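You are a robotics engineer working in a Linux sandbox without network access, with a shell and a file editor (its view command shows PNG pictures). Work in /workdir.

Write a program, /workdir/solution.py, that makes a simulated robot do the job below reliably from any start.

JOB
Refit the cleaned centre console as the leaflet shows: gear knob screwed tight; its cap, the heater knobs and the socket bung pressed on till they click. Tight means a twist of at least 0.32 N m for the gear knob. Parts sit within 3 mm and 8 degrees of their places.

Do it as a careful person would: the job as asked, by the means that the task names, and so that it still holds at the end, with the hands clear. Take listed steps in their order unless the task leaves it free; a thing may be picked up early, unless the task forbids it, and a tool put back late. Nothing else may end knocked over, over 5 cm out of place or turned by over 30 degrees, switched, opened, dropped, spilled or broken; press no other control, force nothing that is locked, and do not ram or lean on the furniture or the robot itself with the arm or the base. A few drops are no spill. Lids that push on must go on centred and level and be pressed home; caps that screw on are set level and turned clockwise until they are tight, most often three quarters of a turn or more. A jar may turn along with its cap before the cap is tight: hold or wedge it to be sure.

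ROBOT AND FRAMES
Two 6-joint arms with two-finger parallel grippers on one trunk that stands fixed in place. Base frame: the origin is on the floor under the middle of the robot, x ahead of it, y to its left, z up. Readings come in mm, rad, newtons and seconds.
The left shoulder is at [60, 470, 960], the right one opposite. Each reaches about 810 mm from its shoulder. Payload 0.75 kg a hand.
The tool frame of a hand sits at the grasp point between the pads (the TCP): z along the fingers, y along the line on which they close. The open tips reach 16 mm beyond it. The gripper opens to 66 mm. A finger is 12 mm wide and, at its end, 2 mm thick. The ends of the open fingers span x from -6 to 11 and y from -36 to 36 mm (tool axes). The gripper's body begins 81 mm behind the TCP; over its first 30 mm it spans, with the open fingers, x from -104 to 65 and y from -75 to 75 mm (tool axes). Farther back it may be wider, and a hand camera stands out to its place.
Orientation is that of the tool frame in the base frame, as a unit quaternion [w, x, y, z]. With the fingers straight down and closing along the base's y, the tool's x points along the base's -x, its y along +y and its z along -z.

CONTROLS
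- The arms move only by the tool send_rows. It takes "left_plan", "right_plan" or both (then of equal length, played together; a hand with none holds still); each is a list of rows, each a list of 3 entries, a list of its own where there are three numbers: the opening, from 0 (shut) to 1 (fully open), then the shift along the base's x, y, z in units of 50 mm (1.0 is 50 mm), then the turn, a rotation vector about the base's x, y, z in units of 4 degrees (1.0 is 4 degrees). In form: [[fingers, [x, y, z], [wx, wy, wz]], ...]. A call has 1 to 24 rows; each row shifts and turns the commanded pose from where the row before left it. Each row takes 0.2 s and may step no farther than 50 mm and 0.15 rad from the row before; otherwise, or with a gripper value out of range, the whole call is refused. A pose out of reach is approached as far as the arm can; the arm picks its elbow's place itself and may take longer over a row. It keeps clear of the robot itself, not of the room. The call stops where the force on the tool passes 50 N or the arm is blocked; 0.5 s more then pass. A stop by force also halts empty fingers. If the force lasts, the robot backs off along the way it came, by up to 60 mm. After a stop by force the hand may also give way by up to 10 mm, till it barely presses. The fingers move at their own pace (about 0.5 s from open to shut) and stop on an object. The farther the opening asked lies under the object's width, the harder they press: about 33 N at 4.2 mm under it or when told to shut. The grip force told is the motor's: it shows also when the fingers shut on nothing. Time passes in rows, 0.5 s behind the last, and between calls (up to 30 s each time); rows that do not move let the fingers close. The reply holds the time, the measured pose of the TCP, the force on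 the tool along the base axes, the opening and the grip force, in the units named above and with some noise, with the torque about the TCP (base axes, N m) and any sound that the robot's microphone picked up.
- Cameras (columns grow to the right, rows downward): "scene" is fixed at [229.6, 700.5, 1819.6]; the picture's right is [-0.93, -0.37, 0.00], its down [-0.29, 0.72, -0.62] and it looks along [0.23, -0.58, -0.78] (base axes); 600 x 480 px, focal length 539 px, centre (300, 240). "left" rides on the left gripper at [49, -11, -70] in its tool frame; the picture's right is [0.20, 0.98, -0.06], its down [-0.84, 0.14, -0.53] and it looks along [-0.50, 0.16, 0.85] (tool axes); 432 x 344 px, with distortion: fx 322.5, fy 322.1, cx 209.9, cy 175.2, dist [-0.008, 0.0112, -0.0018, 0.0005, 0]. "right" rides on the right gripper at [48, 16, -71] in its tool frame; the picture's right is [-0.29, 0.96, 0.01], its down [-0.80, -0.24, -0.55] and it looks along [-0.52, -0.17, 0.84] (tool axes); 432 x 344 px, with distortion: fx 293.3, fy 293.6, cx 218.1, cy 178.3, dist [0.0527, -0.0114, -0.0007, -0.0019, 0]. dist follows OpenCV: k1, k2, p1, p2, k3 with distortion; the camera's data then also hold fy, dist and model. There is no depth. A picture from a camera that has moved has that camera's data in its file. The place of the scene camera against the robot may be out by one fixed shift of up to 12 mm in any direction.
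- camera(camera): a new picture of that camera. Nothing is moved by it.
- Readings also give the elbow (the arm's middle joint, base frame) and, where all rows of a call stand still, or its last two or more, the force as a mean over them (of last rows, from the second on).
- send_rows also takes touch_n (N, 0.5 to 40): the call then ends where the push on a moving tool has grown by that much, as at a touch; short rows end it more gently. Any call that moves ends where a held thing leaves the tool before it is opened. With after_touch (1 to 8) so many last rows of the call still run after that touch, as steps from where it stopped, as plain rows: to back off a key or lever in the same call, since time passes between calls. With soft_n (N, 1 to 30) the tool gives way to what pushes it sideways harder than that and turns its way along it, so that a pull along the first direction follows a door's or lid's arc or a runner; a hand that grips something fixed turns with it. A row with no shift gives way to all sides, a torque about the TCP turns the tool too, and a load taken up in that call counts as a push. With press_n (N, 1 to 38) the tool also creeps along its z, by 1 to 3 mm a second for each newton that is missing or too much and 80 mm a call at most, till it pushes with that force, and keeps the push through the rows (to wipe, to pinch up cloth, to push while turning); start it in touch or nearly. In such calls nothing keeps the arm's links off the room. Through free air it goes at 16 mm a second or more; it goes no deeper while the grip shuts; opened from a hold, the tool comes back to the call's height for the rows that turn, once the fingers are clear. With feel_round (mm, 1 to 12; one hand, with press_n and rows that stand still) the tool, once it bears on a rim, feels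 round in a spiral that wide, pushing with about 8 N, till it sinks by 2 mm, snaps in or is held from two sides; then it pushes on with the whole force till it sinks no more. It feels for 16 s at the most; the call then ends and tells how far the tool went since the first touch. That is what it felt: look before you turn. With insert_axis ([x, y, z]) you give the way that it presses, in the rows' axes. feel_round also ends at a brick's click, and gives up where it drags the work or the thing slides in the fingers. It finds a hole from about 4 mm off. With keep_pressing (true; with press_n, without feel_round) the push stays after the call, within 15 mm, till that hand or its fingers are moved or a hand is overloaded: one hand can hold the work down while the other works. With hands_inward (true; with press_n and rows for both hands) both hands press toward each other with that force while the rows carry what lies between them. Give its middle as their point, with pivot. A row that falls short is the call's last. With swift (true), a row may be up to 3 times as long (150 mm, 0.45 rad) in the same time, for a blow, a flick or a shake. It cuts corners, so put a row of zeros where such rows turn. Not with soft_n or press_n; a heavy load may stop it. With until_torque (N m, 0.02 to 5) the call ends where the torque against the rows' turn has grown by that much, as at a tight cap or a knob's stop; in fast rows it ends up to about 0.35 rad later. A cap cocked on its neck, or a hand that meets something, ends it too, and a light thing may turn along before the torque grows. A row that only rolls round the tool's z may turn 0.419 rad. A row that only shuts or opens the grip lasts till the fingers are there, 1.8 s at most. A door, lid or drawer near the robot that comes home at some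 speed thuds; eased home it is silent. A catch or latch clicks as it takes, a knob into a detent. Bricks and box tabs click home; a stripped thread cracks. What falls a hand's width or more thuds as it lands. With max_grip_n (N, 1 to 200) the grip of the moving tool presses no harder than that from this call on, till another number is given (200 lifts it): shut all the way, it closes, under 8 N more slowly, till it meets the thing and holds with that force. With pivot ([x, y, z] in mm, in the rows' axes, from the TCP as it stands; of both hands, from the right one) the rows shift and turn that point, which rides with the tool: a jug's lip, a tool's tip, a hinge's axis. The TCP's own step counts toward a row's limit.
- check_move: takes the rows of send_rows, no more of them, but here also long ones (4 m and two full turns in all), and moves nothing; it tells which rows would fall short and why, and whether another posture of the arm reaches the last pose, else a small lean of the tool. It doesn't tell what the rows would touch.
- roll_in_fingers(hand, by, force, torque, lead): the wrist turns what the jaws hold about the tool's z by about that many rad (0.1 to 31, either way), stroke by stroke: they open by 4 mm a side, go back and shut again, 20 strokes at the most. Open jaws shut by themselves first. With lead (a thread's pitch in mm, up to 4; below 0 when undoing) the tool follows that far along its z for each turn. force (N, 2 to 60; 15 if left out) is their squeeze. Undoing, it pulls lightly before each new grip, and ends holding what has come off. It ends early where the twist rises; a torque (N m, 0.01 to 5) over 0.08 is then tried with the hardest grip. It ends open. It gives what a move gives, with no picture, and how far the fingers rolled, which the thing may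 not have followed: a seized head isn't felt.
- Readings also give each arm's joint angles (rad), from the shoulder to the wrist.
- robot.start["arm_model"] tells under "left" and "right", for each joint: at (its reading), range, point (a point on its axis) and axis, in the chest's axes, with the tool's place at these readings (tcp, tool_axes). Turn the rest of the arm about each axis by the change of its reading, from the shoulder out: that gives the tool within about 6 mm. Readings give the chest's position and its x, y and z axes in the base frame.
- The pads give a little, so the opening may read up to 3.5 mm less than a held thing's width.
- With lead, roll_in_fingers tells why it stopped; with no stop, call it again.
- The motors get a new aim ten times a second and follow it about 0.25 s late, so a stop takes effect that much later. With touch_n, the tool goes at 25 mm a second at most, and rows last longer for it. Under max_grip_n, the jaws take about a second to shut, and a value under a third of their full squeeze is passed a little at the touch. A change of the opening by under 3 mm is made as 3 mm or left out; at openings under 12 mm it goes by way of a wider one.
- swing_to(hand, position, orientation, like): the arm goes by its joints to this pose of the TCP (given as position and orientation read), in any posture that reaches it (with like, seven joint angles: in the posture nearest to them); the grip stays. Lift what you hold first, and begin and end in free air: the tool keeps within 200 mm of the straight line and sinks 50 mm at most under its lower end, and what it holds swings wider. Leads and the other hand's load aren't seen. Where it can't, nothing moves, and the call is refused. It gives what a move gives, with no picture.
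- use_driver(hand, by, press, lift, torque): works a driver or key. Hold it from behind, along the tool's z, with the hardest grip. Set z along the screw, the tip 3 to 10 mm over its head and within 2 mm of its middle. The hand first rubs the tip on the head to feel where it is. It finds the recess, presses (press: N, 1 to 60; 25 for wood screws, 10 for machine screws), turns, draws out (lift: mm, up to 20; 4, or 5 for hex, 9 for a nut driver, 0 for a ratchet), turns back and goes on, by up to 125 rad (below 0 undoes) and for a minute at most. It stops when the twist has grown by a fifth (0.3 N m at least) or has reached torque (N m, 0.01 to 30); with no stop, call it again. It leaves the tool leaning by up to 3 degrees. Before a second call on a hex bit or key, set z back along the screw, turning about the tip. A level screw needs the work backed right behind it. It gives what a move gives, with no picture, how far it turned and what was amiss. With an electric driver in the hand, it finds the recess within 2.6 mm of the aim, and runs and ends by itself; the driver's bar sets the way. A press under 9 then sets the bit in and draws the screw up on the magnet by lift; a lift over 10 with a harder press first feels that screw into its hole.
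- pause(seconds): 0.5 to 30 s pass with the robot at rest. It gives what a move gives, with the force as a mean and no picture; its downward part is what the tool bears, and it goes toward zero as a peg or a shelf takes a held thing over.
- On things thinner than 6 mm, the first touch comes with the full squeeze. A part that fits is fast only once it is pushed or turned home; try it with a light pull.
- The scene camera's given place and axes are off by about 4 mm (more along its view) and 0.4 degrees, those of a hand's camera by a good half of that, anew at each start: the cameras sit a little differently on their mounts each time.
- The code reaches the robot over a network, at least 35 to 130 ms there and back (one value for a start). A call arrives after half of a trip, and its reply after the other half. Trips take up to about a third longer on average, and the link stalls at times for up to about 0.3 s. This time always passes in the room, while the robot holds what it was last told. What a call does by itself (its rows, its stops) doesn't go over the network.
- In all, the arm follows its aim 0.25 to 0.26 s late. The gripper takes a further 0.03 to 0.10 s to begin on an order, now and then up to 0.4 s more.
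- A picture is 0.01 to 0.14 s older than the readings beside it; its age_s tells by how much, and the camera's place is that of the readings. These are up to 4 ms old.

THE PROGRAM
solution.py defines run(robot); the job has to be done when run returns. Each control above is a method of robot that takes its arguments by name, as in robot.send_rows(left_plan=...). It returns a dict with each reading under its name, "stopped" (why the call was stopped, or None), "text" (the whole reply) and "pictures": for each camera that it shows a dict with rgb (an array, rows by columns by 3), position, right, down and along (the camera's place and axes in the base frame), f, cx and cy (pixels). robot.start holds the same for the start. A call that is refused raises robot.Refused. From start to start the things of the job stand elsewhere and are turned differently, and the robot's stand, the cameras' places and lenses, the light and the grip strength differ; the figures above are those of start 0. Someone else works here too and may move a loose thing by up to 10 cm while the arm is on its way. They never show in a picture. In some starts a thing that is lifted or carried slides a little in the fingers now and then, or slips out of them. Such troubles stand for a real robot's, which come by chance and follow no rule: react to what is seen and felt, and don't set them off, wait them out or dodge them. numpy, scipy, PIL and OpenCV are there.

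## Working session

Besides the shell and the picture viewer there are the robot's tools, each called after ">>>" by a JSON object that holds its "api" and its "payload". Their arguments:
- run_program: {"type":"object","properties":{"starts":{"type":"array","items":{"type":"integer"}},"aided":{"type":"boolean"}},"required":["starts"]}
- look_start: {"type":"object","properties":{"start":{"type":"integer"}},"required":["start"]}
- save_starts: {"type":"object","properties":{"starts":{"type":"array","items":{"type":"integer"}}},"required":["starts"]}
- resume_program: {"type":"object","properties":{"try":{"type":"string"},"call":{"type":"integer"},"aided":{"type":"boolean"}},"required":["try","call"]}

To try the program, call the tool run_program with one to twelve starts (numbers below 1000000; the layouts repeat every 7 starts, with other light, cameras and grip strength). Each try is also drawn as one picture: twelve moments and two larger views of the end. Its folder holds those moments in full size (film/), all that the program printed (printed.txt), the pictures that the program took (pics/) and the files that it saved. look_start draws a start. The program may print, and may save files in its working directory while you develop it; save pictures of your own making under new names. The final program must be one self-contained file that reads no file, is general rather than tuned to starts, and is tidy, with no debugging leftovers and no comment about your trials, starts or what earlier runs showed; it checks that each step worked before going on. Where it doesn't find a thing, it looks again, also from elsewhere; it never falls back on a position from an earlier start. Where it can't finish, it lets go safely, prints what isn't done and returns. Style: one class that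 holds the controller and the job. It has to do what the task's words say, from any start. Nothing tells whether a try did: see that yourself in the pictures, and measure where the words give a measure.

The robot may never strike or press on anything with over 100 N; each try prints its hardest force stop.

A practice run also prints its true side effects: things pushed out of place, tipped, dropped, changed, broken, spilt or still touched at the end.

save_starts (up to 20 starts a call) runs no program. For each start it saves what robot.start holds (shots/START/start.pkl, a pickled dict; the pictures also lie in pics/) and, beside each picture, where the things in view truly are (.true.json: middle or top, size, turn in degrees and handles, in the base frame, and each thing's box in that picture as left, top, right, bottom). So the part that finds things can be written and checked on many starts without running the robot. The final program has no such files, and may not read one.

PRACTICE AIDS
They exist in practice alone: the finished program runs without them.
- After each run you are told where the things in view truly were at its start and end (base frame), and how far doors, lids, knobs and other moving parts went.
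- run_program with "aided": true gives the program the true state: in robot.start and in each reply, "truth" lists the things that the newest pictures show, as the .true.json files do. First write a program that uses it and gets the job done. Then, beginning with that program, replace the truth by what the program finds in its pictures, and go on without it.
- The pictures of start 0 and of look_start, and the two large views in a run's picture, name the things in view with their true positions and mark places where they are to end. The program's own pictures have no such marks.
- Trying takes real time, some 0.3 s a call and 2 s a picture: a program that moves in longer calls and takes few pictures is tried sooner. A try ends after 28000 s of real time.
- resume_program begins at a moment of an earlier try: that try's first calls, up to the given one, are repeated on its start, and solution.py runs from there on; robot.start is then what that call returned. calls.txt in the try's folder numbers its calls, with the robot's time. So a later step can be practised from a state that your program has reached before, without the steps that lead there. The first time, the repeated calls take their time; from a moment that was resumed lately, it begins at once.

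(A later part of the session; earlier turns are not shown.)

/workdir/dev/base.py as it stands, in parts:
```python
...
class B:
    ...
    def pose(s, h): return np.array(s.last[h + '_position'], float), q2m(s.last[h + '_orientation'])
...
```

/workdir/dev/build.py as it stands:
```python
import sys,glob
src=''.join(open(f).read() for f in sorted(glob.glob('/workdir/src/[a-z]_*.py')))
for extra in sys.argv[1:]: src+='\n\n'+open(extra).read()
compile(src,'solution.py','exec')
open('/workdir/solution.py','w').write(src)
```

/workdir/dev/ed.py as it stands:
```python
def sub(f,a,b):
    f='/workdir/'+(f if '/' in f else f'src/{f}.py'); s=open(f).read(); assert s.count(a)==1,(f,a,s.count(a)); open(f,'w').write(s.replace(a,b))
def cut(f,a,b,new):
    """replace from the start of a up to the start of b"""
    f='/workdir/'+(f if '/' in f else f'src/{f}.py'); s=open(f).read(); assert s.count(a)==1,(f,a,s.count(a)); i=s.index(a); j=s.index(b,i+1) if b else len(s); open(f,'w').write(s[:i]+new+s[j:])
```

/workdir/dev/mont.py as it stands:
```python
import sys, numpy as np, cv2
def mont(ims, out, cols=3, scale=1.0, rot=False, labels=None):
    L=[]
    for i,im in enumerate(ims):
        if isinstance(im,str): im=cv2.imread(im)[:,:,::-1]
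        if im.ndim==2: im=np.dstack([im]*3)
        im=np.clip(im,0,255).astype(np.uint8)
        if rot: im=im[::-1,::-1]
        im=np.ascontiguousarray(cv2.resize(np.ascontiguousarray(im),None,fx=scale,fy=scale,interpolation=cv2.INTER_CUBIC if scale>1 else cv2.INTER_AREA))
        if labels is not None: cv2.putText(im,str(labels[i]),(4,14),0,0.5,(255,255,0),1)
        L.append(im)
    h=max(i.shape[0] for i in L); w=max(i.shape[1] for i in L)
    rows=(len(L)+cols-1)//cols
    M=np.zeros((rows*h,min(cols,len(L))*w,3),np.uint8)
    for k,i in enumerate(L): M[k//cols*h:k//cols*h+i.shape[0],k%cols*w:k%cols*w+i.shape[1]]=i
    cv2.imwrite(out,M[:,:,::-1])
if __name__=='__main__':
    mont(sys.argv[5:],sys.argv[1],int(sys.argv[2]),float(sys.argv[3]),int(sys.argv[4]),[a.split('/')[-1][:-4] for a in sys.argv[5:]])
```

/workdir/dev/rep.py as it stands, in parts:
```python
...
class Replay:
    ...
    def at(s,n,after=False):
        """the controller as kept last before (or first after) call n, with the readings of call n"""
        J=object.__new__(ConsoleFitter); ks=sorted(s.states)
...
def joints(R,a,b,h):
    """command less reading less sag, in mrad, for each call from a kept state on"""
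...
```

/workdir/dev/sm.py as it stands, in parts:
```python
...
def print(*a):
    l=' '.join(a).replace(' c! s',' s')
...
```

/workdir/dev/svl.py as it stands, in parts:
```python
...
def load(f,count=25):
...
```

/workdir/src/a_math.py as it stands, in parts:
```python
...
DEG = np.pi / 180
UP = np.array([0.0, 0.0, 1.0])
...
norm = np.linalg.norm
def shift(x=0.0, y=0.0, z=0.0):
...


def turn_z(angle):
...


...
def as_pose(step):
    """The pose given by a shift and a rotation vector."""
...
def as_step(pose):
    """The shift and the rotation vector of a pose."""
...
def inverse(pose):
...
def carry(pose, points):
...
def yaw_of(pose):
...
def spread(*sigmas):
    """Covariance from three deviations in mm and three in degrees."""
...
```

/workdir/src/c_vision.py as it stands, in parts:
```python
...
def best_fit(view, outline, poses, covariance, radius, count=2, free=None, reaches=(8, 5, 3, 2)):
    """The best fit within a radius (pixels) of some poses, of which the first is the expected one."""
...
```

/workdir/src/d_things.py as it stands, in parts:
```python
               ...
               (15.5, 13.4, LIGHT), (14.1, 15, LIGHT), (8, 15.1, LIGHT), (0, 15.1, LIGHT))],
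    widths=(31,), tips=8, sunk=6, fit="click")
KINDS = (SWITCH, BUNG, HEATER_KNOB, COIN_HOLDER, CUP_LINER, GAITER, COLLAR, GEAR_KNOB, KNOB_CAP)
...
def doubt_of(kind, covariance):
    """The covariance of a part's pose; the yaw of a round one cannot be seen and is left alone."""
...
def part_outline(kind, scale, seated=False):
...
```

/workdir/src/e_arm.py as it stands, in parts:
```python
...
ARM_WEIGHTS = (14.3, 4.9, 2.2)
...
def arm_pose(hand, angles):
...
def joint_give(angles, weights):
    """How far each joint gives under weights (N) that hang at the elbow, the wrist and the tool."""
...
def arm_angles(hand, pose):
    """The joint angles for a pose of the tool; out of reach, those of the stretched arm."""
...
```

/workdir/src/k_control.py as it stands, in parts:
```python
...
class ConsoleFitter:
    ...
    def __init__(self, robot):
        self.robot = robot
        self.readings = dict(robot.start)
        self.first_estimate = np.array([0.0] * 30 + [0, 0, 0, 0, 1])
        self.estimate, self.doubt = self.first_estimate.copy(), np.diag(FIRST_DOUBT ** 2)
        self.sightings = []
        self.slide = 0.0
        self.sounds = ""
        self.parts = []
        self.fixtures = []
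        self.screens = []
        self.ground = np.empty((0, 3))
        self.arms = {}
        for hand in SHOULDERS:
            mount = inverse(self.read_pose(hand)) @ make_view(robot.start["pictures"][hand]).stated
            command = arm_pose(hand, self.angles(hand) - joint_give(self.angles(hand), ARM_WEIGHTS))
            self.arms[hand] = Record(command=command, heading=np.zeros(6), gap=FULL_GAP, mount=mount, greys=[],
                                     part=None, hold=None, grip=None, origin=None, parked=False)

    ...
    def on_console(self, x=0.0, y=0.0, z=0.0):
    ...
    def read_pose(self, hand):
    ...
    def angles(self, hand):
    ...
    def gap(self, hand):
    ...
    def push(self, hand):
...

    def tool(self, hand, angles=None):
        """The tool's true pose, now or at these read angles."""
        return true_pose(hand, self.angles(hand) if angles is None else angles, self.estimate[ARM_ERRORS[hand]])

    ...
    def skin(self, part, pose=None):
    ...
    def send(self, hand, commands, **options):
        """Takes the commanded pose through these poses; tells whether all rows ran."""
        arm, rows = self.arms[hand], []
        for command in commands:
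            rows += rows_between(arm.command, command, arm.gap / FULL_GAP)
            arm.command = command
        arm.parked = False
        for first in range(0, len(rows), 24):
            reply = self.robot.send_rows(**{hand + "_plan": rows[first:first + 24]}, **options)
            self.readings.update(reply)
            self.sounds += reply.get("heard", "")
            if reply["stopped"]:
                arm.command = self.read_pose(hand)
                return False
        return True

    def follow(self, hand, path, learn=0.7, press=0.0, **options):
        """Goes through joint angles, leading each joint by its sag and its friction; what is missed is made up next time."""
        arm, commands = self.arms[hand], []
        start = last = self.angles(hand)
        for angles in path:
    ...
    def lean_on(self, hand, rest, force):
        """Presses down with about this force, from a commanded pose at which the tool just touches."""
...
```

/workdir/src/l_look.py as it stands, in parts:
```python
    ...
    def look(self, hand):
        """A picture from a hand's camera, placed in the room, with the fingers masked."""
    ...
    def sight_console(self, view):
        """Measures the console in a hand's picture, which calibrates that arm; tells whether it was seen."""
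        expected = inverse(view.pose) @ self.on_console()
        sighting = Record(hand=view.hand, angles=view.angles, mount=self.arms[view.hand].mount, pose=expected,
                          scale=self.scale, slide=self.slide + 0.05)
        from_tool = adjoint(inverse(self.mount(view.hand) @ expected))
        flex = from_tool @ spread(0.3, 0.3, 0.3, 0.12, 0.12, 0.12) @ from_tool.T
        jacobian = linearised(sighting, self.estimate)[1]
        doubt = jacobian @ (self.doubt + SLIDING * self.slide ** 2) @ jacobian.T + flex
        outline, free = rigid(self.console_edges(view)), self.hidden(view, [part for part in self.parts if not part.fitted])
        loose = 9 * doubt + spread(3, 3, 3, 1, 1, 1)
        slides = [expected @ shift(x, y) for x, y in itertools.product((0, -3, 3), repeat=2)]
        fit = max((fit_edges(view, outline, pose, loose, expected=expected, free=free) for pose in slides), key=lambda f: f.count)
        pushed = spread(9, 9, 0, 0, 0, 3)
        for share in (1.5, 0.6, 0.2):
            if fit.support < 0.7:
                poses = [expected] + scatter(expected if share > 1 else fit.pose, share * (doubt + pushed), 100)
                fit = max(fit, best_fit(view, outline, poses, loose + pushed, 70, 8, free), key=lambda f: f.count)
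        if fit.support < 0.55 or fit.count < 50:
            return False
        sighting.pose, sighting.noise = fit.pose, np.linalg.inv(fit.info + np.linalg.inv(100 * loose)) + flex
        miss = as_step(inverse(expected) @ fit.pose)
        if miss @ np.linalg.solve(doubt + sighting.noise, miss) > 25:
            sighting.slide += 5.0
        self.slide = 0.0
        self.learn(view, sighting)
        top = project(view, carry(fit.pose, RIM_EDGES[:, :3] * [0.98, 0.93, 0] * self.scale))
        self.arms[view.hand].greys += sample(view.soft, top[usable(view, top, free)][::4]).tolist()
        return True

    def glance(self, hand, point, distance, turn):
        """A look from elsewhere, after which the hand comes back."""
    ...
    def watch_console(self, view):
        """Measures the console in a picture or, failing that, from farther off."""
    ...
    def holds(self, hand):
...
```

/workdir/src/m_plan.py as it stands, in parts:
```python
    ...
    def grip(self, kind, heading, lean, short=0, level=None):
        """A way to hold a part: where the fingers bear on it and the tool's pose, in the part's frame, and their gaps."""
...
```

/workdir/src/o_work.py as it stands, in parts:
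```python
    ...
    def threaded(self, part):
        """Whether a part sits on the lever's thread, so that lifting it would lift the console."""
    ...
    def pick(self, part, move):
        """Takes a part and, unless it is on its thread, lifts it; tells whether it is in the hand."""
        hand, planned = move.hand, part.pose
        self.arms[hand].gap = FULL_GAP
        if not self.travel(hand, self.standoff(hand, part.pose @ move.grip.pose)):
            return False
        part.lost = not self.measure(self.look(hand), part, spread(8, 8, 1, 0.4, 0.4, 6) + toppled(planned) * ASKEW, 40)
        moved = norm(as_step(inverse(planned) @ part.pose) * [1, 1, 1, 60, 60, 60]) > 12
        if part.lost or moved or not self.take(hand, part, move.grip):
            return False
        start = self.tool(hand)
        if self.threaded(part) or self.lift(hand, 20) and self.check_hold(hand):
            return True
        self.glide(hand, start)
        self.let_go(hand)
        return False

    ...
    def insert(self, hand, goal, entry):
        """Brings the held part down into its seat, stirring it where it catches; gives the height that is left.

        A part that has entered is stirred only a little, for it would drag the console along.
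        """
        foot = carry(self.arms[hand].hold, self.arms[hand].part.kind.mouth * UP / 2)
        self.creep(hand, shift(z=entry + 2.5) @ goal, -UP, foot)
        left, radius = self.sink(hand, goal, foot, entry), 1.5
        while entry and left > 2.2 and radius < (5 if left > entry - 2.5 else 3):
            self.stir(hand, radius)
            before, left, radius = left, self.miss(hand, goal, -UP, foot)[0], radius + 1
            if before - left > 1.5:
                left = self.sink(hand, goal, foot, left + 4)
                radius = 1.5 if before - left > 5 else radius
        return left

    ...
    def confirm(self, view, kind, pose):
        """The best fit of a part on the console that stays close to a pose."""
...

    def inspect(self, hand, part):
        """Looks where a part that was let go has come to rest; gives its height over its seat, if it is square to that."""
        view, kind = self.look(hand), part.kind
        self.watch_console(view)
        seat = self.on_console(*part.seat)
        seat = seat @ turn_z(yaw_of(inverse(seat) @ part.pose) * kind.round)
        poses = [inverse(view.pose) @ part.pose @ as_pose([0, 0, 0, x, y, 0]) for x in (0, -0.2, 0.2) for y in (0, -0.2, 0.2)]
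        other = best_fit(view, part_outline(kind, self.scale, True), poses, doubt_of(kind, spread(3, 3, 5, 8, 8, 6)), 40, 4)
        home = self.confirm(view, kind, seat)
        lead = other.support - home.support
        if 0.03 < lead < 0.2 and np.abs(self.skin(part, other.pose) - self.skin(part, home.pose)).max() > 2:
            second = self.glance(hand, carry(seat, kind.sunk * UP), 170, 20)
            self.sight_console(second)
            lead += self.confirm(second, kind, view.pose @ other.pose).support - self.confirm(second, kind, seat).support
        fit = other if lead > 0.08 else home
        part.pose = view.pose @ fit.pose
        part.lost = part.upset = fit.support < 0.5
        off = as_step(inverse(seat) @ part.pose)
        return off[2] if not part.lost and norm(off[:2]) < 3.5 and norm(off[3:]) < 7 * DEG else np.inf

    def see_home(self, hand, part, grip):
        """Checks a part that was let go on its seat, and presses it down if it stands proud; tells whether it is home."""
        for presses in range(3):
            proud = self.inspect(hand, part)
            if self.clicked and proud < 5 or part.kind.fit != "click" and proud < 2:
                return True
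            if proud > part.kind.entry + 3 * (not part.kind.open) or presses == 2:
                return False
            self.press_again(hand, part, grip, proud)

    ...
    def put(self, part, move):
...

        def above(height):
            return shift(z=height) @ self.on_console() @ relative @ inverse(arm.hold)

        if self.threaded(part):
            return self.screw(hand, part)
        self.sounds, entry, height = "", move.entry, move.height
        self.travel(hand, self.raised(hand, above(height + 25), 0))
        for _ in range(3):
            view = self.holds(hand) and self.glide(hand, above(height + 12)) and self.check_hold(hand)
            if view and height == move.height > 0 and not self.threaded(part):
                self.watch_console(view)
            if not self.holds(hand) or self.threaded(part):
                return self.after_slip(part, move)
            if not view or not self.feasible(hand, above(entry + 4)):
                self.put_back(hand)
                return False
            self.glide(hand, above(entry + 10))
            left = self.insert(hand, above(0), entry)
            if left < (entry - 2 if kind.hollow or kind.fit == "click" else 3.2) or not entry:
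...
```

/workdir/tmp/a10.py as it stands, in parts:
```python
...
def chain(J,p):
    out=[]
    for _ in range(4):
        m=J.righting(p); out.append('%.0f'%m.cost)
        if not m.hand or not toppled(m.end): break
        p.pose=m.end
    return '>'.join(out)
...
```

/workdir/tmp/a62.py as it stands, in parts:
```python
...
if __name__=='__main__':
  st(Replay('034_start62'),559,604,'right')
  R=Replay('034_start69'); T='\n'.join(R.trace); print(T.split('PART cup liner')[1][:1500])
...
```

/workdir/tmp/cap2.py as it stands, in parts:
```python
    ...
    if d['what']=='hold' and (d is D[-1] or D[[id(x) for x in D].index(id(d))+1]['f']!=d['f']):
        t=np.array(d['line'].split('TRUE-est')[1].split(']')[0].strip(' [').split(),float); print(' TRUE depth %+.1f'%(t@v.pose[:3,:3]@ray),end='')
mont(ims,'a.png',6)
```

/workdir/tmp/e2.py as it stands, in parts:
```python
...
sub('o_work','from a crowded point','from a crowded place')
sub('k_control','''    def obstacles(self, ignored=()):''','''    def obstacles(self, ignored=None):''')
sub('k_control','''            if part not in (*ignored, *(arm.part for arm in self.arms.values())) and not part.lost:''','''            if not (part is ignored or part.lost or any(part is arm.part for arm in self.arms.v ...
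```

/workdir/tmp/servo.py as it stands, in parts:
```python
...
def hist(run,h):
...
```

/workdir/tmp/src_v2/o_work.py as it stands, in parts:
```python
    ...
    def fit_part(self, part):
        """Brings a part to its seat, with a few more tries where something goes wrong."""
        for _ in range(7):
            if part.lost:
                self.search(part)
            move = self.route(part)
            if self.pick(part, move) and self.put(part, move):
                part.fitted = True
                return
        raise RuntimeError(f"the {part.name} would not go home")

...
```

```bash
cd /workdir && cat > tmp/a62b.py <<'E'
import sys; sys.path.insert(0,'dev')
from rep import *
np.set_printoptions(precision=1,suppress=True,linewidth=200)
R=Replay('034_start62')
joints(R,559,604,'right')
for n in (589,590,591,592,593,594): print(n,R.log[n][2]['text'][:900].replace('\n',' | '),'\n')
E
python tmp/a62b.py | tail -48
```

```text
566 1 dq [ 0 -1  5  2 -1 -1] err [ -1   4   9   0 -11  -3] [ 597.8 -112.7  821.4] [-18 -11   1] 33.1
567 1 dq [ 0  2 -6 -1 -4  0] err [ -1   3  15   0 -14  -2] [ 599.5 -111.5  822.7] [-4 -2  2] 33.1
568 1 dq [ -1   1   0   2 -10  -2] err [  0   6  19  -2 -12   0] [ 601.1 -110.8  822.7] [3 3 3] 33.1
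569 1 dq [  0   0  17  -1 -16   1] err [-1 10  7 -1  3 -1] [ 600.2 -111.3  817.9] [10  8  6] 33.1
570 1 dq [ 0  2 -4  1  5  0] err [ 0 12 14 -2 -5 -1] [ 600.1 -111.3  818. ] [-7 -4  4] 33.1
571 1 dq [0 0 0 0 0 0] err [  0  16  18  -2 -13  -1] [ 600.1 -111.3  817.9] [-14 -10   6] 33.1
572 9 dq [ 0  2 -2 -2 -1 -3] err [ -1  15  20   0 -12   2] [ 600.5 -111.1  817.6] [2 1 9] 33.4
573 9 dq [ 1  2 -3 -5  3  3] err [ -2  13  23   5 -14  -1] [ 600.5 -111.1  817.4] [-15 -10   6] 33.4
574 2 dq [0 0 0 0 0 0] err [ -2  13  23   5 -14  -1] [ 600.5 -111.1  817.4] [-16 -11   5] 33.4
575 2 dq [ 0 -1  3  2 -5 -1] err [-2 22 25  4 -6  0] [ 600.7 -111.   817.1] [ 8  5 12] 33.4
576 2 dq [-1  3  0  4  0 -3] err [-1 29 31  0 -3  3] [ 600.3 -111.1  815.3] [-4 -1 12] 33.4
577 2 dq [-1 -2  5  2 -6 -1] err [ 0 41 33 -1  3  4] [ 600.5 -111.1  815. ] [ 9  7 16] 33.4
578 2 dq [-1 -6 16  2 -6 -1] err [ 0 56 22 -3 12  5] [ 598.9 -112.4  813.6] [-8 -5 17] 33.8
579 2 dq [ 0  4  2 -2 -3  2] err [ 0 62 27 -1 15  3] [ 598.5 -112.7  810.6] [ 4  3 19] 33.8
580 2 dq [ 0  0  1  0 -1  0] err [ 0 66 29 -1  9  3] [ 598.4 -112.8  810.5] [-8 -6 21] 33.8
581 2 dq [-1  2  1  2 -5  0] err [ 0 72 33 -3 17  3] [ 598.6 -112.6  808.8] [ 5  5 24] 33.8
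582 2 dq [ 0  2 -4  1  4 -2] err [ 1 81 43 -4 13  6] [ 598.5 -112.6  808.7] [-14 -10  27] 33.8
583 2 dq [ 0  0  1  0 -1  0] err [ 0 90 47 -3 17  5] [ 598.3 -112.5  808.6] [ 3  3 29] 33.8
584 2 dq [ 0  4 -4  0  0  0] err [ 0 95 56 -3 21  6] [ 598.7 -112.3  807.2] [ 6  4 31] 33.8
585 2 dq [0 1 1 1 0 0] err [  0 104  62  -4  22   6] [ 598.3 -112.3  806.1] [-17 -13  32] 33.8
586 2 dq [  0  -3  12   2 -12  -1] err [  1 117  56  -5  35   7] [ 598.  -112.5  804.5] [12  8 36] 33.8
587 2 dq [ 0  3 10  0 -7  1] err [  0 124  52  -5  43   6] [ 596.4 -113.6  799.1] [16 10 37] 33.8
588 2 dq [ 1  8  0 -3 -7  5] err [ -1 123  55  -1  38   2] [ 596.4 -113.4  794.6] [-4 -3 36] 33.8
589 2 dq [ 1  7 -1  0 -9  3] err [ -2 123  59  -2  38  -1] [ 596.7 -112.5  790.8] [-4 -1 40] 33.8
590 9 dq [ -1  14 -19  -6   8  -9] err [  0 109  78   4  30   8] [ 598.8 -113.1  788.2] [ 5  4 42] 39.1
591 9 dq [ 3 -3  1 -1  0  7] err [ -4 112  78   5  30   1] [ 598.  -111.3  789.9] [-3 -4 36] 39.9
592 3 dq [  12    3 -104    0   18  -10] err [-16  48 146   2 -14  11] [611.9 -92.5 824.2] [-27 -17  -7] 41.4
593 3 dq [-11  -1 -27   0  -4   1] err [ -5  50 172   2 -10  10] [621.8 -94.3 835.8] [-2  0  0] 18.6
594 6 dq [   1   97 -420    5  154  -12] err [  15 -247  599  -10 -157   12] [650.2 -73.1 921.1] [-5 -4  1] 18.6
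595 20 dq [  0  21 -46   2  11  -7] err [  16 -343  796  -11 -228   27] [651.8 -71.6 923.6] [1 2 1] 66.1
597 10 dq [ -1 -18  70   0 -46   0] err [ 199 -248  438  -23  375   75] [652.6 -71.7 912.6] [ 2  1 -5] 66.1
599 7 dq [ -6   3  11   6 -38  -3] err [  23 -252  376   -8  -65    7] [658.4 -71.6 910.4] [ 2  1 -5] 66.1
600 2 dq [  0  21 -37   1  15  -3] err [  25 -178  302  -17  -32   24] [659.2 -71.3 909.4] [ 1  0 -5] 66.1
601 10 dq [ 197 -441  569  -39  399   71] err [ 41 -21  21  13  98  30] [468.3 -73.5 953.5] [15 16  2] 66.1
603 10 dq [-200  258 -263   42 -538  -73] err [ 22 -69 125  -8  51  12] [652.2 -79.  928.2] [-20 -12  -1] 66.1
604 3 dq [   3  146 -241   -1  104    2] err [  30 -116  226  -15    2   24] [659.1 -71.3 913.3] [-10  -7   0] 66.1
589 clock: 766.0 | left_position: [306.2, 559.6, 1029.5] | left_orientation: [-0.015, -0.017, 1.0, -0.011] | left_force: [6.0, 0.7, 2.7] | left_ft_torque: [0.03, -0.09, 0.05] | left_finger_gap: 65.7 | left_grip_force: 0.0 | left_joint angles: [-0.358, -0.288, 0.0, 1.977, 0.012, 1.491, -0.326] | left_elbow: [33.8, 460.0, 1265.0] | right_position: [596.6, -99.2, 796.0] | right_orientation: [0.186, -0.277, 0.941, 0.048] | right_force: [-4.0, -1.2, 39.7] | right_ft_torque: [-0.34, 0.82, -0.52] | right_finger_gap: 33.8 | right_grip_force: 0.1 | right_joint angles: [0.613, 1.035, 0.0, 0.81, -0.037, 0.913, 0.054] | right_elbow: [295.9, -304.1, 1061.9] | right joints allow a turn about the tool's z of: [2.967, -2.967] | chest position: [-0.3, 0.3, 959.9] | chest axes: [[1.0, 0.0, 0.0004], [0.0, 1.0, -0.0003], [-0.0004, 0.0003, 1.0]] 

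590 clock: 768.4 | left_position: [306.2, 559.6, 1029.5] | left_orientation: [-0.015, -0.017, 1.0, -0.011] | left_force: [6.3, 1.2, 2.6] | left_ft_torque: [0.01, -0.14, 0.07] | left_finger_gap: 65.7 | left_grip_force: 0.2 | left_joint angles: [-0.358, -0.288, 0.0, 1.977, 0.012, 1.491, -0.326] | left_elbow: [33.0, 460.0, 1265.0] | right_position: [598.7, -99.8, 793.4] | right_orientation: [0.186, -0.282, 0.94, 0.044] | right_force: [4.9, 3.6, 41.6] | right_ft_torque: [-0.18, 0.74, -0.06] | right_finger_gap: 39.1 | right_grip_force: 0.0 | right_joint angles: [0.613, 1.047, 0.0, 0.792, -0.04, 0.918, 0.047] | right_elbow: [297.2, -304.0, 1058.0] | right joints allow a turn about the tool's z of: [2.967, -2.967] | chest position: [-0.7, 0.1, 960.0] | chest axes: [[1.0, 0.0, 0.0008], [0.0, 1.0, -0.0003], [-0.0008, 0.0003, 1.0]] 

591 clock: 770.8 | left_position: [306.1, 559.7, 1029.6] | left_orientation: [-0.015, -0.017, 1.0, -0.011] | left_force: [6.7, 1.5, 2.2] | left_ft_torque: [0.06, -0.07, 0.09] | left_finger_gap: 65.7 | left_grip_force: 0.1 | left_joint angles: [-0.358, -0.29, 0.0, 1.977, 0.012, 1.491, -0.326] | left_elbow: [33.0, 460.0, 1265.0] | right_position: [597.9, -98.0, 795.1] | right_orientation: [0.187, -0.28, 0.94, 0.045] | right_force: [-3.4, -3.7, 36.4] | right_ft_torque: [0.2, 0.18, -0.19] | right_finger_gap: 39.9 | right_grip_force: 0.0 | right_joint angles: [0.616, 1.045, 0.0, 0.791, -0.042, 0.92, 0.054] | right_elbow: [295.8, -303.1, 1059.0] | right joints allow a turn about the tool's z of: [2.967, -2.967] | chest position: [-0.5, 0.2, 960.0] | chest axes: [[1.0, 0.0, 0.0006], [0.0, 1.0, -0.0003], [-0.0006, 0.0003, 1.0]] 

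592 clock: 772.5 | left_position: [306.1, 559.8, 1029.7] | left_orientation: [-0.015, -0.017, 1.0, -0.011] | left_force: [-1.9, -1.1, -1.0] | left_ft_torque: [0.0, 0.04, -0.02] | left_finger_gap: 65.7 | left_grip_force: 0.1 | left_joint angles: [-0.36, -0.29, 0.0, 1.977, 0.012, 1.491, -0.326] | left_elbow: [33.0, 460.0, 1265.0] | right_position: [611.0, -79.0, 830.2] | right_orientation: [0.225, -0.287, 0.93, 0.058] | right_force: [-26.6, -17.1, -6.6] | right_ft_torque: [-0.18, -0.23, 0.21] | right_finger_gap: 41.4 | right_grip_force: 0.1 | right_joint angles: [0.627, 1.047, 0.0, 0.689, -0.042, 0.937, 0.045] | right_elbow: [295.0, -299.8, 1057.9] | right joints allow a turn about the tool's z of: [2.967, -2.967] | chest position: [-0.0, -0.1, 960.1] | chest axes: [[1.0, 0.0, -0.0001], [0.0, 1.0, 0.0], [0.0001, 0.0, 1.0]] 

593 clock: 774.0 | left_position: [306.1, 559.8, 1029.7] | left_orientation: [-0.015, -0.017, 1.0, -0.011] | left_force: [-0.8, -0.2, -0.2] | left_mean force: [-1.5, 0.0, 0.43] | left_ft_torque: [-0.05, 0.04, -0.08] | left_finger_gap: 65.7 | left_grip_force: 0.0 | left_joint angles: [-0.36, -0.29, 0.0, 1.977, 0.012, 1.491, -0.326] | left_elbow: [33.0, 460.0, 1265.0] | right_position: [620.7, -80.8, 842.0] | right_orientation: [0.24, -0.28, 0.927, 0.062] | right_force: [-2.2, -0.3, 0.2] | right_mean force: [-7.46, -4.97, -0.7] | right_ft_torque: [-0.04, -0.02, 0.04] | right_finger_gap: 18.6 | right_grip_force: 0.0 | right_joint angles: [0.616, 1.049, 0.0, 0.66, -0.042, 0.934, 0.045] | right_elbow: [296.0, -302.1, 1058.0] | right joints allow a turn about the tool's z of: [2.967, -2.967] | chest position: [-0.1, -0.1, 960.1] | chest axes: [[1.0, 0.0, 0.0], [0.0, 1.0, 0.0], [0.0, 0.0, 1.0]] 

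594 clock: 775.2 | left_position: [306.1, 559.8, 1029.7] | left_orientation: [-0.015, -0.017, 1.0, -0.011] | left_force: [-1.9, 0.9, 1.0] | left_ft_torque: [-0.03, 0.04, -0.07] | left_finger_gap: 65.7 | left_grip_force: 0.1 | left_joint angles: [-0.36, -0.29, 0.0, 1.977, 0.012, 1.491, -0.326] | left_elbow: [33.0, 460.0, 1265.0] | right_position: [648.1, -60.4, 928.6] | right_orientation: [0.317, -0.274, 0.904, 0.088] | right_force: [-5.3, -4.0, 0.9] | right_ft_torque: [0.08, -0.06, -0.15] | right_finger_gap: 18.6 | right_grip_force: 0.1 | right_joint angles: [0.618, 1.14, 0.0, 0.251, -0.037, 1.082, 0.033] | right_elbow: [302.9, -298.1, 1030.9] | right hand out of reach, approached as far as the arm can: row 3 (row 3: the arm is stretched; short by 31.0 mm and 0.052 rad) | right joints allow a turn about the tool's z of: [2.967, -2.967] | chest position: [-0.1, -0.1, 960.1] | chest axes: [[1.0, 0.0, 0.0], [0.0, 1.0, 0.0], [0.0, 0.0 
```

```bash
cd /workdir && cat > tmp/leash.py <<'E'
import sys; sys.path.insert(0,'dev')
from rep import *
import os
np.set_printoptions(precision=1,suppress=True,linewidth=200)
for f in sorted(os.listdir('runs')):
    if f[:3] not in sys.argv[1:]: continue
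    R=Replay(f); ks=sorted(R.states); out=[]
    rd=dict(R.log[0][2]); C=None; hist=[]
    for n in range(1,len(R.log)):
        k,kw,r=R.log[n]; prev=dict(rd); rd.update(r)
        for h in ('left','right'):
            p=kw.get(h+'_plan')
            if p and C is not None:
                d0=norm(C[h][:3,3]-prev[h+'_position'])
                for x in p: C[h][:3,3]+=np.array(x[1])*50
                mv=norm(np.array(rd[h+'_position'])-prev[h+'_position'])
                if d0>85: hist.append('%d:%.0f/%.0f(%.0fN)'%(n,d0,mv,rd[h+'_force'][2]))
                if r['stopped']: C[h][:3,3]=rd[h+'_position']
        if n in R.states:
            s=pickle.loads(R.states[n]); C={h:s['arms'][h].command.copy() for h in ('left','right')}
    print(f,' '.join(hist[:24]))
E
python tmp/leash.py 031 034
```

```text
031_start39 
031_start40 803:93/9(38N) 804:109/20(39N) 805:111/2(2N)
031_start41 
031_start42 
031_start43 
031_start44 
031_start45 
031_start46 1231:93/1(40N) 1232:93/1(13N)
031_start47 
031_start48 
031_start49 
031_start50 
034_start58 681:89/0(17N)
034_start59 
034_start60 
034_start61 
034_start62 588:88/5(36N) 589:88/4(40N) 590:90/3(42N) 591:88/3(36N) 592:90/42(-7N) 594:86/93(1N) 599:164/6(-5N)
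034_start63 
034_start64 
034_start65 128:87/0(33N) 129:96/0(33N) 130:105/1(35N) 131:105/1(15N)
034_start66 
034_start67 
034_start68 
034_start69 
```

```bash
cd /workdir && cat > tmp/leash2.py <<'E'
import sys; sys.path.insert(0,'dev')
from rep import *
import os
np.set_printoptions(precision=1,suppress=True,linewidth=200)
A=[]
for f in sorted(os.listdir('runs')):
    if f[:3] not in sys.argv[1:]: continue
    R=Replay(f); rd=dict(R.log[0][2]); C=None; hist=[]; mx=(0,0,0)
    for n in range(1,len(R.log)):
        k,kw,r=R.log[n]; prev=dict(rd); rd.update(r)
        for h in ('left','right'):
            p=kw.get(h+'_plan')
            if p and C is not None:
                for x in p: C[h][:3,3]+=np.array(x[1])*50; C[h][:3,:3]=Rotation.from_rotvec(np.array(x[2])*4*DEG).as_matrix()@C[h][:3,:3]
                P=shift(*rd[h+'_position']); P[:3,:3]=Rotation.from_quat(np.roll(rd[h+'_orientation'],-1)).as_matrix()
                if r['stopped']: C[h]=P.copy(); hist.append('STOP%d'%n); msg=r['stopped']; continue
                q=arm_angles(h,P); E=arm_pose(h,q-joint_give(q,ARM_WEIGHTS-rd[h+'_force'][2]*UP))
                d=norm((E-C[h])[:3,3]); A.append(d)
                s=as_step(inverse(P)@C[h]); mx=max(mx,(round(norm(s[3:]),3),round(norm(s[:3])),n))
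                if d>32: hist.append('%d:%.0f%s'%(n,d,'R'*('out of reach' in r['text'])))
        if n in R.states:
            s=pickle.loads(R.states[n]); C={h:s['arms'][h].command.copy() for h in ('left','right')}
    print(f,mx,' '.join(hist[:16]))
print(np.percentile(A,[50,90,99,99.9]),msg)
E
python tmp/leash2.py 029 031 034 2>&1 | grep -v Trace; python - <<'E'
import pickle
l=pickle.load(open('/workdir/runs/034_start62/log.pkl','rb'))
for n in (590,591,592): print(n,[k for k in l[n][2] if k[:4] not in('left','righ')],l[n][2]['stopped'],l[n][2]['text'][880:])
E
sed -n '590,594p' runs/034_start62/calls.txt | cut -c1-200
```

```text
029_start26 (np.float64(0.136), 67, 629) 
029_start27 (np.float64(0.149), 69, 523) 
029_start29 (np.float64(0.122), 60, 527) 
029_start31 (np.float64(0.148), 72, 669) 
029_start32 (np.float64(0.248), 114, 1217) 1214:32 1215:42 1216:42 1217:40
029_start34 (np.float64(0.164), 84, 649) 
029_start35 (np.float64(0.225), 107, 838) 806:34 807:38 808:36 837:34 838:36 839:34 926:32 929:39 930:41 931:44 932:44
029_start36 (np.float64(0.099), 54, 504) 
029_start37 (np.float64(0.16), 80, 447) 1188:43R
029_start38 (np.float64(0.135), 57, 1323) 
029_start39 (np.float64(0.101), 51, 509) 
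029_start40 (np.float64(0.135), 64, 606) 
031_start39 (np.float64(0.148), 72, 1184) 
031_start40 (np.float64(0.249), 109, 803) 803:49 804:53 STOP805 STOP837 STOP838 STOP839 851:33
031_start41 (np.float64(0.164), 85, 631) 
031_start42 (np.float64(0.111), 52, 1211) 
031_start43 (np.float64(0.111), 58, 507) 
031_start44 (np.float64(0.125), 60, 569) STOP715
031_start45 (np.float64(0.162), 76, 572) 572:36
031_start46 (np.float64(0.199), 93, 1230) 1229:32
031_start47 (np.float64(0.166), 80, 312) 
031_start48 (np.float64(0.168), 84, 598) 
031_start49 (np.float64(0.076), 45, 807) 
031_start50 (np.float64(0.099), 42, 353) 
034_start58 (np.float64(0.183), 89, 680) 
034_start59 (np.float64(0.133), 64, 572) 
034_start60 (np.float64(0.112), 57, 627) 
034_start61 (np.float64(0.187), 80, 473) STOP1147
034_start62 (np.float64(0.5), 164, 597) 587:33 588:35 591:35 592:110 593:108 594:78R 595:97R 597:171R 599:37R
034_start63 (np.float64(0.146), 61, 1221) 
034_start64 (np.float64(0.133), 68, 397) 
034_start65 (np.float64(0.203), 105, 130) 127:36R 128:41 129:51R 130:46
034_start66 (np.float64(0.166), 79, 563) 
034_start67 (np.float64(0.122), 56, 1221) 
034_start68 (np.float64(0.127), 53, 1080) 
034_start69 (np.float64(0.155), 82, 687) 
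[ 5.2  8.9 17.6 31.5] stopped in row 7 (right hand): the held thing left the tool; the commanded pose is now the measured one
590 ['stopped', 'text', 'clock', 'chest position', 'chest axes', 'truth', 'pictures'] None 
591 ['stopped', 'text', 'clock', 'chest position', 'chest axes', 'truth', 'pictures'] None 
592 ['stopped', 'text', 'clock', 'chest position', 'chest axes', 'truth', 'pictures'] None 
590 768.4 s send_rows
591 770.8 s send_rows
592 772.5 s send_rows
593 774.0 s send_rows
594 775.2 s send_rows
```

```bash
cd /workdir && cat > tmp/lin.py <<'E'
import sys; sys.path.insert(0,'dev')
from rep import *
import os
np.set_printoptions(precision=1,suppress=True,linewidth=200)
for f in sorted(os.listdir('runs')):
    if f[:3] not in sys.argv[1:]: continue
    R=Replay(f); cur=None
    for i,l in enumerate(R.trace):
        w=l.split()
        if not w: continue
        if w[0]=='PART': cur=w[1]=='cup'
        if cur and w[0]=='hold': hn=int(w[1]); hl=l
        if cur and w[0]=='insert': a=int(w[1])
        if cur and (w[0]=='press' or w[0]=='insert' and R.trace[i+1].split()[0]!='press'):
            J=R.at(hn); h='right'; arm=J.arms[h]; seat=J.on_console(*arm.part.seat); s=[]; last=99
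            for n in range(hn,int(w[1])+1):
                J.readings.update(R.log[n][2]); P=J.tool(h)@arm.hold; z=P[2,3]-seat[2,3]
                if z<last-3 and z<33: s.append('%.0f:%.0f'%(z,J.push(h))); last=z; 
                if z>33: t=P[:2,2]/DEG
            print(f,'L%d'%(int(f.split('start')[1])%7),'lean %2.0f'%(arm.grip.lean/DEG),hl.split('gap')[1].replace('TRUE-est',''),t,' '.join(s),'gap',J.gap(h))
E
python tmp/lin.py 031 034
```

```text
031_start39 L4 lean  8  35.4/34.5  [0.7 0.5 0.5] tilt 0 [0.3 0.1] 32:5 29:7 24:11 20:13 13:9 4:9 gap 36.1
031_start39 L4 lean  0  33.8/34.5  [1.  0.4 0.6] tilt 0 [0.5 0.3] 32:7 27:4 21:14 15:15 12:15 8:14 3:22 gap 34.9
031_start40 L5 lean  8  35.5/34.5  [-1.3  0.9  0.5] tilt 0 [ 0.1 -0. ] 33:3 28:8 21:12 17:12 13:12 8:13 3:13 -0:15 gap 35.9
031_start40 L5 lean  0  37.0/34.5  [-1.6 -0.7 -0. ] tilt 0 [-0.3 -0.2] 32:6 27:7 22:12 18:8 13:9 7:11 3:9 gap 37.4
031_start41 L6 lean 24  32.0/32.4  [-0.6  0.1  0. ] tilt 1 [-0.4 -0.2] 33:0 30:10 26:18 23:26 17:32 11:30 5:32 2:35 gap 32.7
031_start41 L6 lean  4  34.0/32.4  [-0.3 -0.3  0.6] tilt 0 [0.2 0.7] 31:3 25:17 21:21 18:24 12:25 9:24 5:24 1:25 gap 34.3
031_start42 L0 lean 16  38.9/40.0  [-0.2  0.2  0.6] tilt 0 [-0.1 -0.1] 33:2 23:2 16:4 8:3 5:2 1:4 gap 39.4
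031_start42 L0 lean  0  40.8/40.0  [ 0.2 -0.1  0.5] tilt 0 [-0.6  0.2] 26:3 18:4 10:3 4:3 1:10 gap 41.0
031_start43 L1 lean  4  36.5/35.1  [-0.8 -0.2 -0.6] tilt 0 [-1.3 -0.3] 33:5 21:13 11:14 2:14 gap 37.1
031_start43 L1 lean  0  34.9/35.1  [-1.3  0.1 -0.3] tilt 0 [0.1 0.2] 33:7 28:7 22:11 17:11 14:12 10:11 6:12 3:13 gap 35.4
031_start44 L2 lean 20  38.0/39.0  [-0.7  0.2  0.3] tilt 0 [-0.3  0.1] 31:4 21:2 15:4 7:3 4:4 0:3 gap 38.4
031_start44 L2 lean  0  38.9/39.0  [-0.6  0.1 -1.9] tilt 0 [-0.8 -0.6] 29:3 24:4 20:5 17:4 13:4 10:3 3:4 -0:15 gap 39.6
031_start45 L3 lean  0  34.1/33.3  [-0.1  0.6  1.1] tilt 0 [ 0.4 -0.1] 32:3 28:10 24:21 17:25 12:25 9:30 6:33 1:34 gap 34.5
031_start45 L3 lean  0  34.2/33.3  [-0.4  0.8  1. ] tilt 0 [-0.6  0.2] 31:4 28:11 25:22 21:28 17:28 12:27 8:29 3:28 gap 34.8
031_start46 L4 lean  8  33.3/34.3  [-2.3  1.6 -0.3] tilt 1 [-0.4 -0.2] 33:4 27:6 21:11 16:12 12:13 7:12 3:13 gap 33.3
031_start46 L4 lean  0  33.3/34.4  [-0.1  0.6  0.8] tilt 1 [0.3 0. ] 31:3 25:4 21:10 17:11 14:13 11:12 7:12 4:12 1:12 gap 34.2
031_start47 L5 lean  4  36.0/34.5  [-1.7 -0.2  1. ] tilt 0 [ 0.1 -0.2] 32:4 27:8 22:15 17:18 13:20 10:19 7:19 3:19 -0:25 gap 36.6
031_start47 L5 lean  0  38.0/34.5  [-0.8 -0.8  0.7] tilt 1 [-0.5 -0.1] 32:6 27:14 23:15 17:18 14:19 7:18 2:18 gap 38.3
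031_start48 L6 lean 20  31.1/32.4  [-0.1  1.1  0.3] tilt 0 [ 0.4 -0. ] 31:3 22:15 14:16 8:15 1:14 gap 34.5
031_start48 L6 lean  4  33.7/32.4  [ 0.6 -0.3  0.5] tilt 0 [-0.3  0. ] 31:4 26:13 19:12 10:13 3:13 -0:16 gap 34.1
031_start49 L0 lean 16  39.4/40.0  [-1.8 -0.   0.5] tilt 0 [-0.1  0.2] 29:3 23:4 15:3 6:2 2:3 gap 39.8
031_start49 L0 lean  0  40.2/40.0  [-0.6 -0.   0.8] tilt 0 [-1.2 -0.6] 29:2 24:5 17:4 9:4 5:4 2:4 gap 41.0
031_start50 L1 lean  4  35.2/35.1  [ 0.2  1.2 -0.5] tilt 1 [-1.1 -0.3] 33:8 27:5 22:6 15:6 7:6 3:4 gap 35.5
031_start50 L1 lean  0  36.5/35.1  [0.2 0.5 0.2] tilt 0 [-0.6 -0.8] 31:4 23:7 15:7 6:7 1:6 gap 37.1
034_start58 L2 lean 20  37.4/39.2  [-2.1 -0.3  0.4] tilt 0 [-0.  -0.4] 32:4 24:3 18:4 13:4 4:5 1:5 gap 38.0
034_start58 L2 lean  4  40.6/39.1  [-1.   0.4  0.6] tilt 0 [-0.8 -0.2] 31:-0 25:3 22:2 19:4 15:4 12:4 7:4 3:5 -0:19 gap 40.6
034_start59 L3 lean  0  34.7/33.3  [-0.2  0.5  0.3] tilt 0 [ 0.1 -0.1] 31:5 28:9 25:10 21:11 16:11 13:12 8:12 3:13 gap 35.3
034_start59 L3 lean  0  35.3/33.3  [ 0.2 -0.8  0.4] tilt 0 [0.1 0.2] 31:6 26:12 23:11 17:11 13:10 9:10 4:11 0:12 gap 35.6
034_start60 L4 lean  8  36.0/34.4  [-1.2 -0.6  0.4] tilt 1 [-0.1 -0.4] 33:6 29:5 26:14 23:21 17:22 11:23 1:24 gap 36.5
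034_start60 L4 lean  0  35.0/34.4  [-0.7 -0.9  0.2] tilt 0 [-0.3 -1.1] 33:-0 30:8 26:19 22:24 16:25 11:24 5:24 1:25 gap 35.8
034_start61 L5 lean  4  35.8/34.5  [0.2 0.1 0. ] tilt 0 [-0.3 -0.2] 31:-0 28:5 25:11 21:24 16:28 11:26 5:32 2:35 gap 36.2
034_start61 L5 lean  0  36.5/34.5  [ 0.4 -0.8 -0.1] tilt 0 [0.5 0.3] 32:3 29:12 25:23 19:26 15:27 5:26 0:32 gap 36.7
034_start62 L6 lean 20  33.1/32.5  [-1.1 -0.1  0.5] tilt 0 [-0.1 -0.6] 31:6 26:17 23:21 20:31 12:37 7:36 3:40 gap 39.9
034_start63 L0 lean 16  37.6/40.0  [-1.5 -0.1  0.2] tilt 1 [-0.6 -0.3] 26:1 23:4 15:3 7:4 3:4 gap 38.0
034_start63 L0 lean  0  39.9/40.1  [-1.7  0.4  0.5] tilt 0 [-0.9 -0.4] 32:2 29:5 22:5 12:3 5:4 1:6 gap 40.3
034_start64 L1 lean  4  36.3/35.1  [-0.3  0.8 -0.3] tilt 0 [-1.1 -0.3] 33:11 25:20 16:23 4:20 1:27 gap 37.0
034_start64 L1 lean  0  38.2/35.2  [-0.4  0.7 -0.8] tilt 0 [-0.4  0. ] 33:4 29:13 25:14 22:14 16:16 9:14 3:15 gap 38.6
034_start65 L2 lean 20  38.1/39.0  [-0.3 -0.4  0.3] tilt 0 [-0.1 -0.3] 28:2 22:4 15:3 7:2 3:3 gap 38.6
034_start65 L2 lean  4  39.2/39.0  [ 0.1 -0.  -0.2] tilt 0 [0.2 0.4] 32:3 24:3 15:3 6:3 1:3 gap 39.5
034_start66 L3 lean  0  33.8/33.3  [-0.5  0.6  0.6] tilt 1 [0.  0.4] 32:4 28:6 25:14 22:12 15:10 11:11 6:11 1:11 gap 34.1
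034_start66 L3 lean  0  35.9/33.3  [-0.2  0.9  0.3] tilt 1 [-1.  -0.2] 33:3 29:8 25:7 17:7 9:7 6:7 2:7 gap 36.1
034_start67 L4 lean  8  36.1/34.4  [-1.3  0.6  0. ] tilt 1 [-0.3  0.2] 33:2 29:13 26:22 16:23 10:24 3:24 gap 36.5
034_start67 L4 lean  0  33.4/34.4  [-1.4  0.9  0.7] tilt 0 [-0.   0.3] 31:2 27:8 24:8 19:16 16:19 9:22 6:33 1:31 gap 34.4
034_start68 L5 lean  4  37.3/34.5  [ 0.2 -0.4  0.3] tilt 0 [-0.1 -0.3] 31:-1 26:3 22:9 19:10 14:15 9:15 5:15 2:15 gap 38.0
034_start68 L5 lean  0  36.3/34.5  [-0.1 -0.3  0. ] tilt 0 [ 0.1 -0.6] 33:6 24:21 20:24 15:24 10:24 4:25 0:28 gap 36.6
034_start69 L6 lean 24  30.2/32.5  [0.1 0.2 0.1] tilt 1 [0.4 0.4] 31:2 gap 34.4
034_start69 L6 lean 24  34.7/32.5  [ 3.6  4.6 -0.3] tilt 3 [-2.5  0.6]  gap 37.2
034_start69 L6 lean 24  37.2/32.5  [ 6.   2.9 -0.1] tilt 0 [-0.9  0.2] 33:3 gap 38.1
034_start69 L6 lean 24  37.2/32.5  [ 6.   2.9 -0.1] tilt 0 [-0.7 -0.3] 33:3 13:4 7:2 3:4 -2:3 -5:15 gap 38.1
034_start69 L6 lean  8  37.0/32.5  [-0.2 -0.   0.3] tilt 0 [-0.1 -0.1] 33:1 30:10 25:19 19:26 15:26 12:26 8:26 5:29 2:37 gap 38.1
034_start69 L6 lean  0  32.2/32.5  [-0.1 -0.7  0.2] tilt 0 [ 0.2 -0.1] 31:3 27:13 23:15 18:15 12:15 9:17 4:19 0:29 gap 32.8
```

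```bash
cd /workdir && cp -r src tmp/src_v7 && cat dev/ed.py && cat > tmp/e.py <<'E'
import sys; sys.path.insert(0,'dev')
from ed import *
sub('o_work','spread(8, 8, 1, 0.4, 0.4, 6)','spread(8, 8, 3, 0.5, 0.5, 6)')
sub('d_things','widths=(31,), tips=8,','widths=(31,), tips=7.3,')
sub('o_work','''        A part that has entered is stirred only a little, for it would drag the console along.
        """
        foot = carry(self.arms[hand].hold, self.arms[hand].part.kind.mouth * UP / 2)
''','''        A part that has entered is stirred only a little, and a rubber one not at all, for it would drag the console along.
        """
        kind = self.arms[hand].part.kind
        foot, enough = carry(self.arms[hand].hold, kind.mouth * UP / 2), entry - 2 if kind.hollow else 2.2
''')
sub('o_work','while entry and left > 2.2 and radius','while entry and left > enough and radius')
sub('o_work','''        for _ in range(3):
            view = self.holds(hand)''','''        for measure_console in (self.watch_console, self.sight_console, self.sight_console):
            view = self.holds(hand)''')
sub('o_work','''not self.threaded(part):
                self.watch_console(view)''','''not self.threaded(part):
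                measure_console(view)''')
sub('l_look','if fit.support < 0.55 or fit.count < 50:','if fit.support < 0.55 or fit.count * fit.support < 30:')
sub('k_control','''        for _ in range(4):
            if self.push(hand) > 7:
                self.lean_on(hand, self.arms[hand].command, 0.9 * (5 - self.push(hand)))''','''        for _ in range(7):
            if self.push(hand) > 7:
                self.lean_on(hand, self.arms[hand].command, max(0.9 * (5 - self.push(hand)), -10))''')
sub('k_control','''            command = arm_pose(hand, self.angles(hand) - joint_give(self.angles(hand), ARM_WEIGHTS))
            self.arms[hand] = Record(command=command, heading''','''            self.arms[hand] = Record(command=self.felt_command(hand), heading''')
sub('k_control','''    def tool(self, hand, angles=None):''','''    def felt_command(self, hand):
        """About the commanded pose that holds the soft arm where it is, with the push that it has."""
        return arm_pose(hand, self.angles(hand) - joint_give(self.angles(hand), ARM_WEIGHTS - self.push(hand) * UP))

    def tool(self, hand, angles=None):''')
sub('k_control','''                arm.command = self.read_pose(hand)
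                return False
        return True
''','''                arm.command = self.read_pose(hand)
                return False
        felt = self.felt_command(hand)
        if norm((felt - arm.command)[:3, 3]) > 40 + abs(self.push(hand)) and "out of reach" not in self.readings["text"]:
            arm.command = felt
            return False
        return True
''')
sub('k_control','''"""Takes the commanded pose through these poses; tells whether all rows ran."""''','''"""Takes the commanded pose through these poses; tells whether all rows ran and the arm went with them."""''')
cut('o_work','    def inspect(self, hand, part):','    def see_home(','''    def height_over_seat(self, view, part):
        """Finds where a part that was let go has come to rest; gives its height over its seat, if it is square to that."""
        self.watch_console(view)
        kind, seat = part.kind, self.on_console(*part.seat)
        seat = seat @ turn_z(yaw_of(inverse(seat) @ part.pose) * kind.round)
        poses = [inverse(view.pose) @ part.pose @ as_pose([0, 0, 0, x, y, 0]) for x in (0, -0.2, 0.2) for y in (0, -0.2, 0.2)]
        other = best_fit(view, part_outline(kind, self.scale, True), poses, doubt_of(kind, spread(3, 3, 5, 8, 8, 6)), 40, 4)
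        home = self.confirm(view, kind, seat)
        lead = other.support - home.support
        if 0.03 < lead < 0.2 and np.abs(self.skin(part, other.pose) - self.skin(part, home.pose)).max() > 2:
            second = self.glance(view.hand, carry(seat, kind.sunk * UP), 170, 20)
            self.sight_console(second)
            lead += self.confirm(second, kind, view.pose @ other.pose).support - self.confirm(second, kind, seat).support
        fit = other if lead > 0.08 else home
        part.lost = part.upset = fit.support < 0.5
        part.pose = part.pose if part.lost else view.pose @ fit.pose
        off = as_step(inverse(seat) @ part.pose)
        return off[2] if not part.lost and norm(off[:2]) < 3.5 and norm(off[3:]) < 7 * DEG else np.inf

    def inspect(self, hand, part):
        """A part's height over its seat, as seen from where the hand is or else from another side."""
        proud = self.height_over_seat(self.look(hand), part)
        return self.height_over_seat(self.glance(hand, part.pose[:3, 3], 190, -20), part) if part.lost else proud

''')
E
python tmp/e.py && grep -n "def see_home" -B3 -A3 src/o_work.py
```

```text
def sub(f,a,b):
    f='/workdir/'+(f if '/' in f else f'src/{f}.py'); s=open(f).read(); assert s.count(a)==1,(f,a,s.count(a)); open(f,'w').write(s.replace(a,b))
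def cut(f,a,b,new):
    """replace from the start of a up to the start of b"""
    f='/workdir/'+(f if '/' in f else f'src/{f}.py'); s=open(f).read(); assert s.count(a)==1,(f,a,s.count(a)); i=s.index(a); j=s.index(b,i+1) if b else len(s); open(f,'w').write(s[:i]+new+s[j:])
153-        proud = self.height_over_seat(self.look(hand), part)
154-        return self.height_over_seat(self.glance(hand, part.pose[:3, 3], 190, -20), part) if part.lost else proud
155-
156:    def see_home(self, hand, part, grip):
157-        """Checks a part that was let go on its seat, and presses it down if it stands proud; tells whether it is home."""
158-        for presses in range(3):
159-            proud = self.inspect(hand, part)
```

```bash
cd /workdir && python dev/build.py dev/dbg.py && python -c "import solution"
```

```text
(no output)
```

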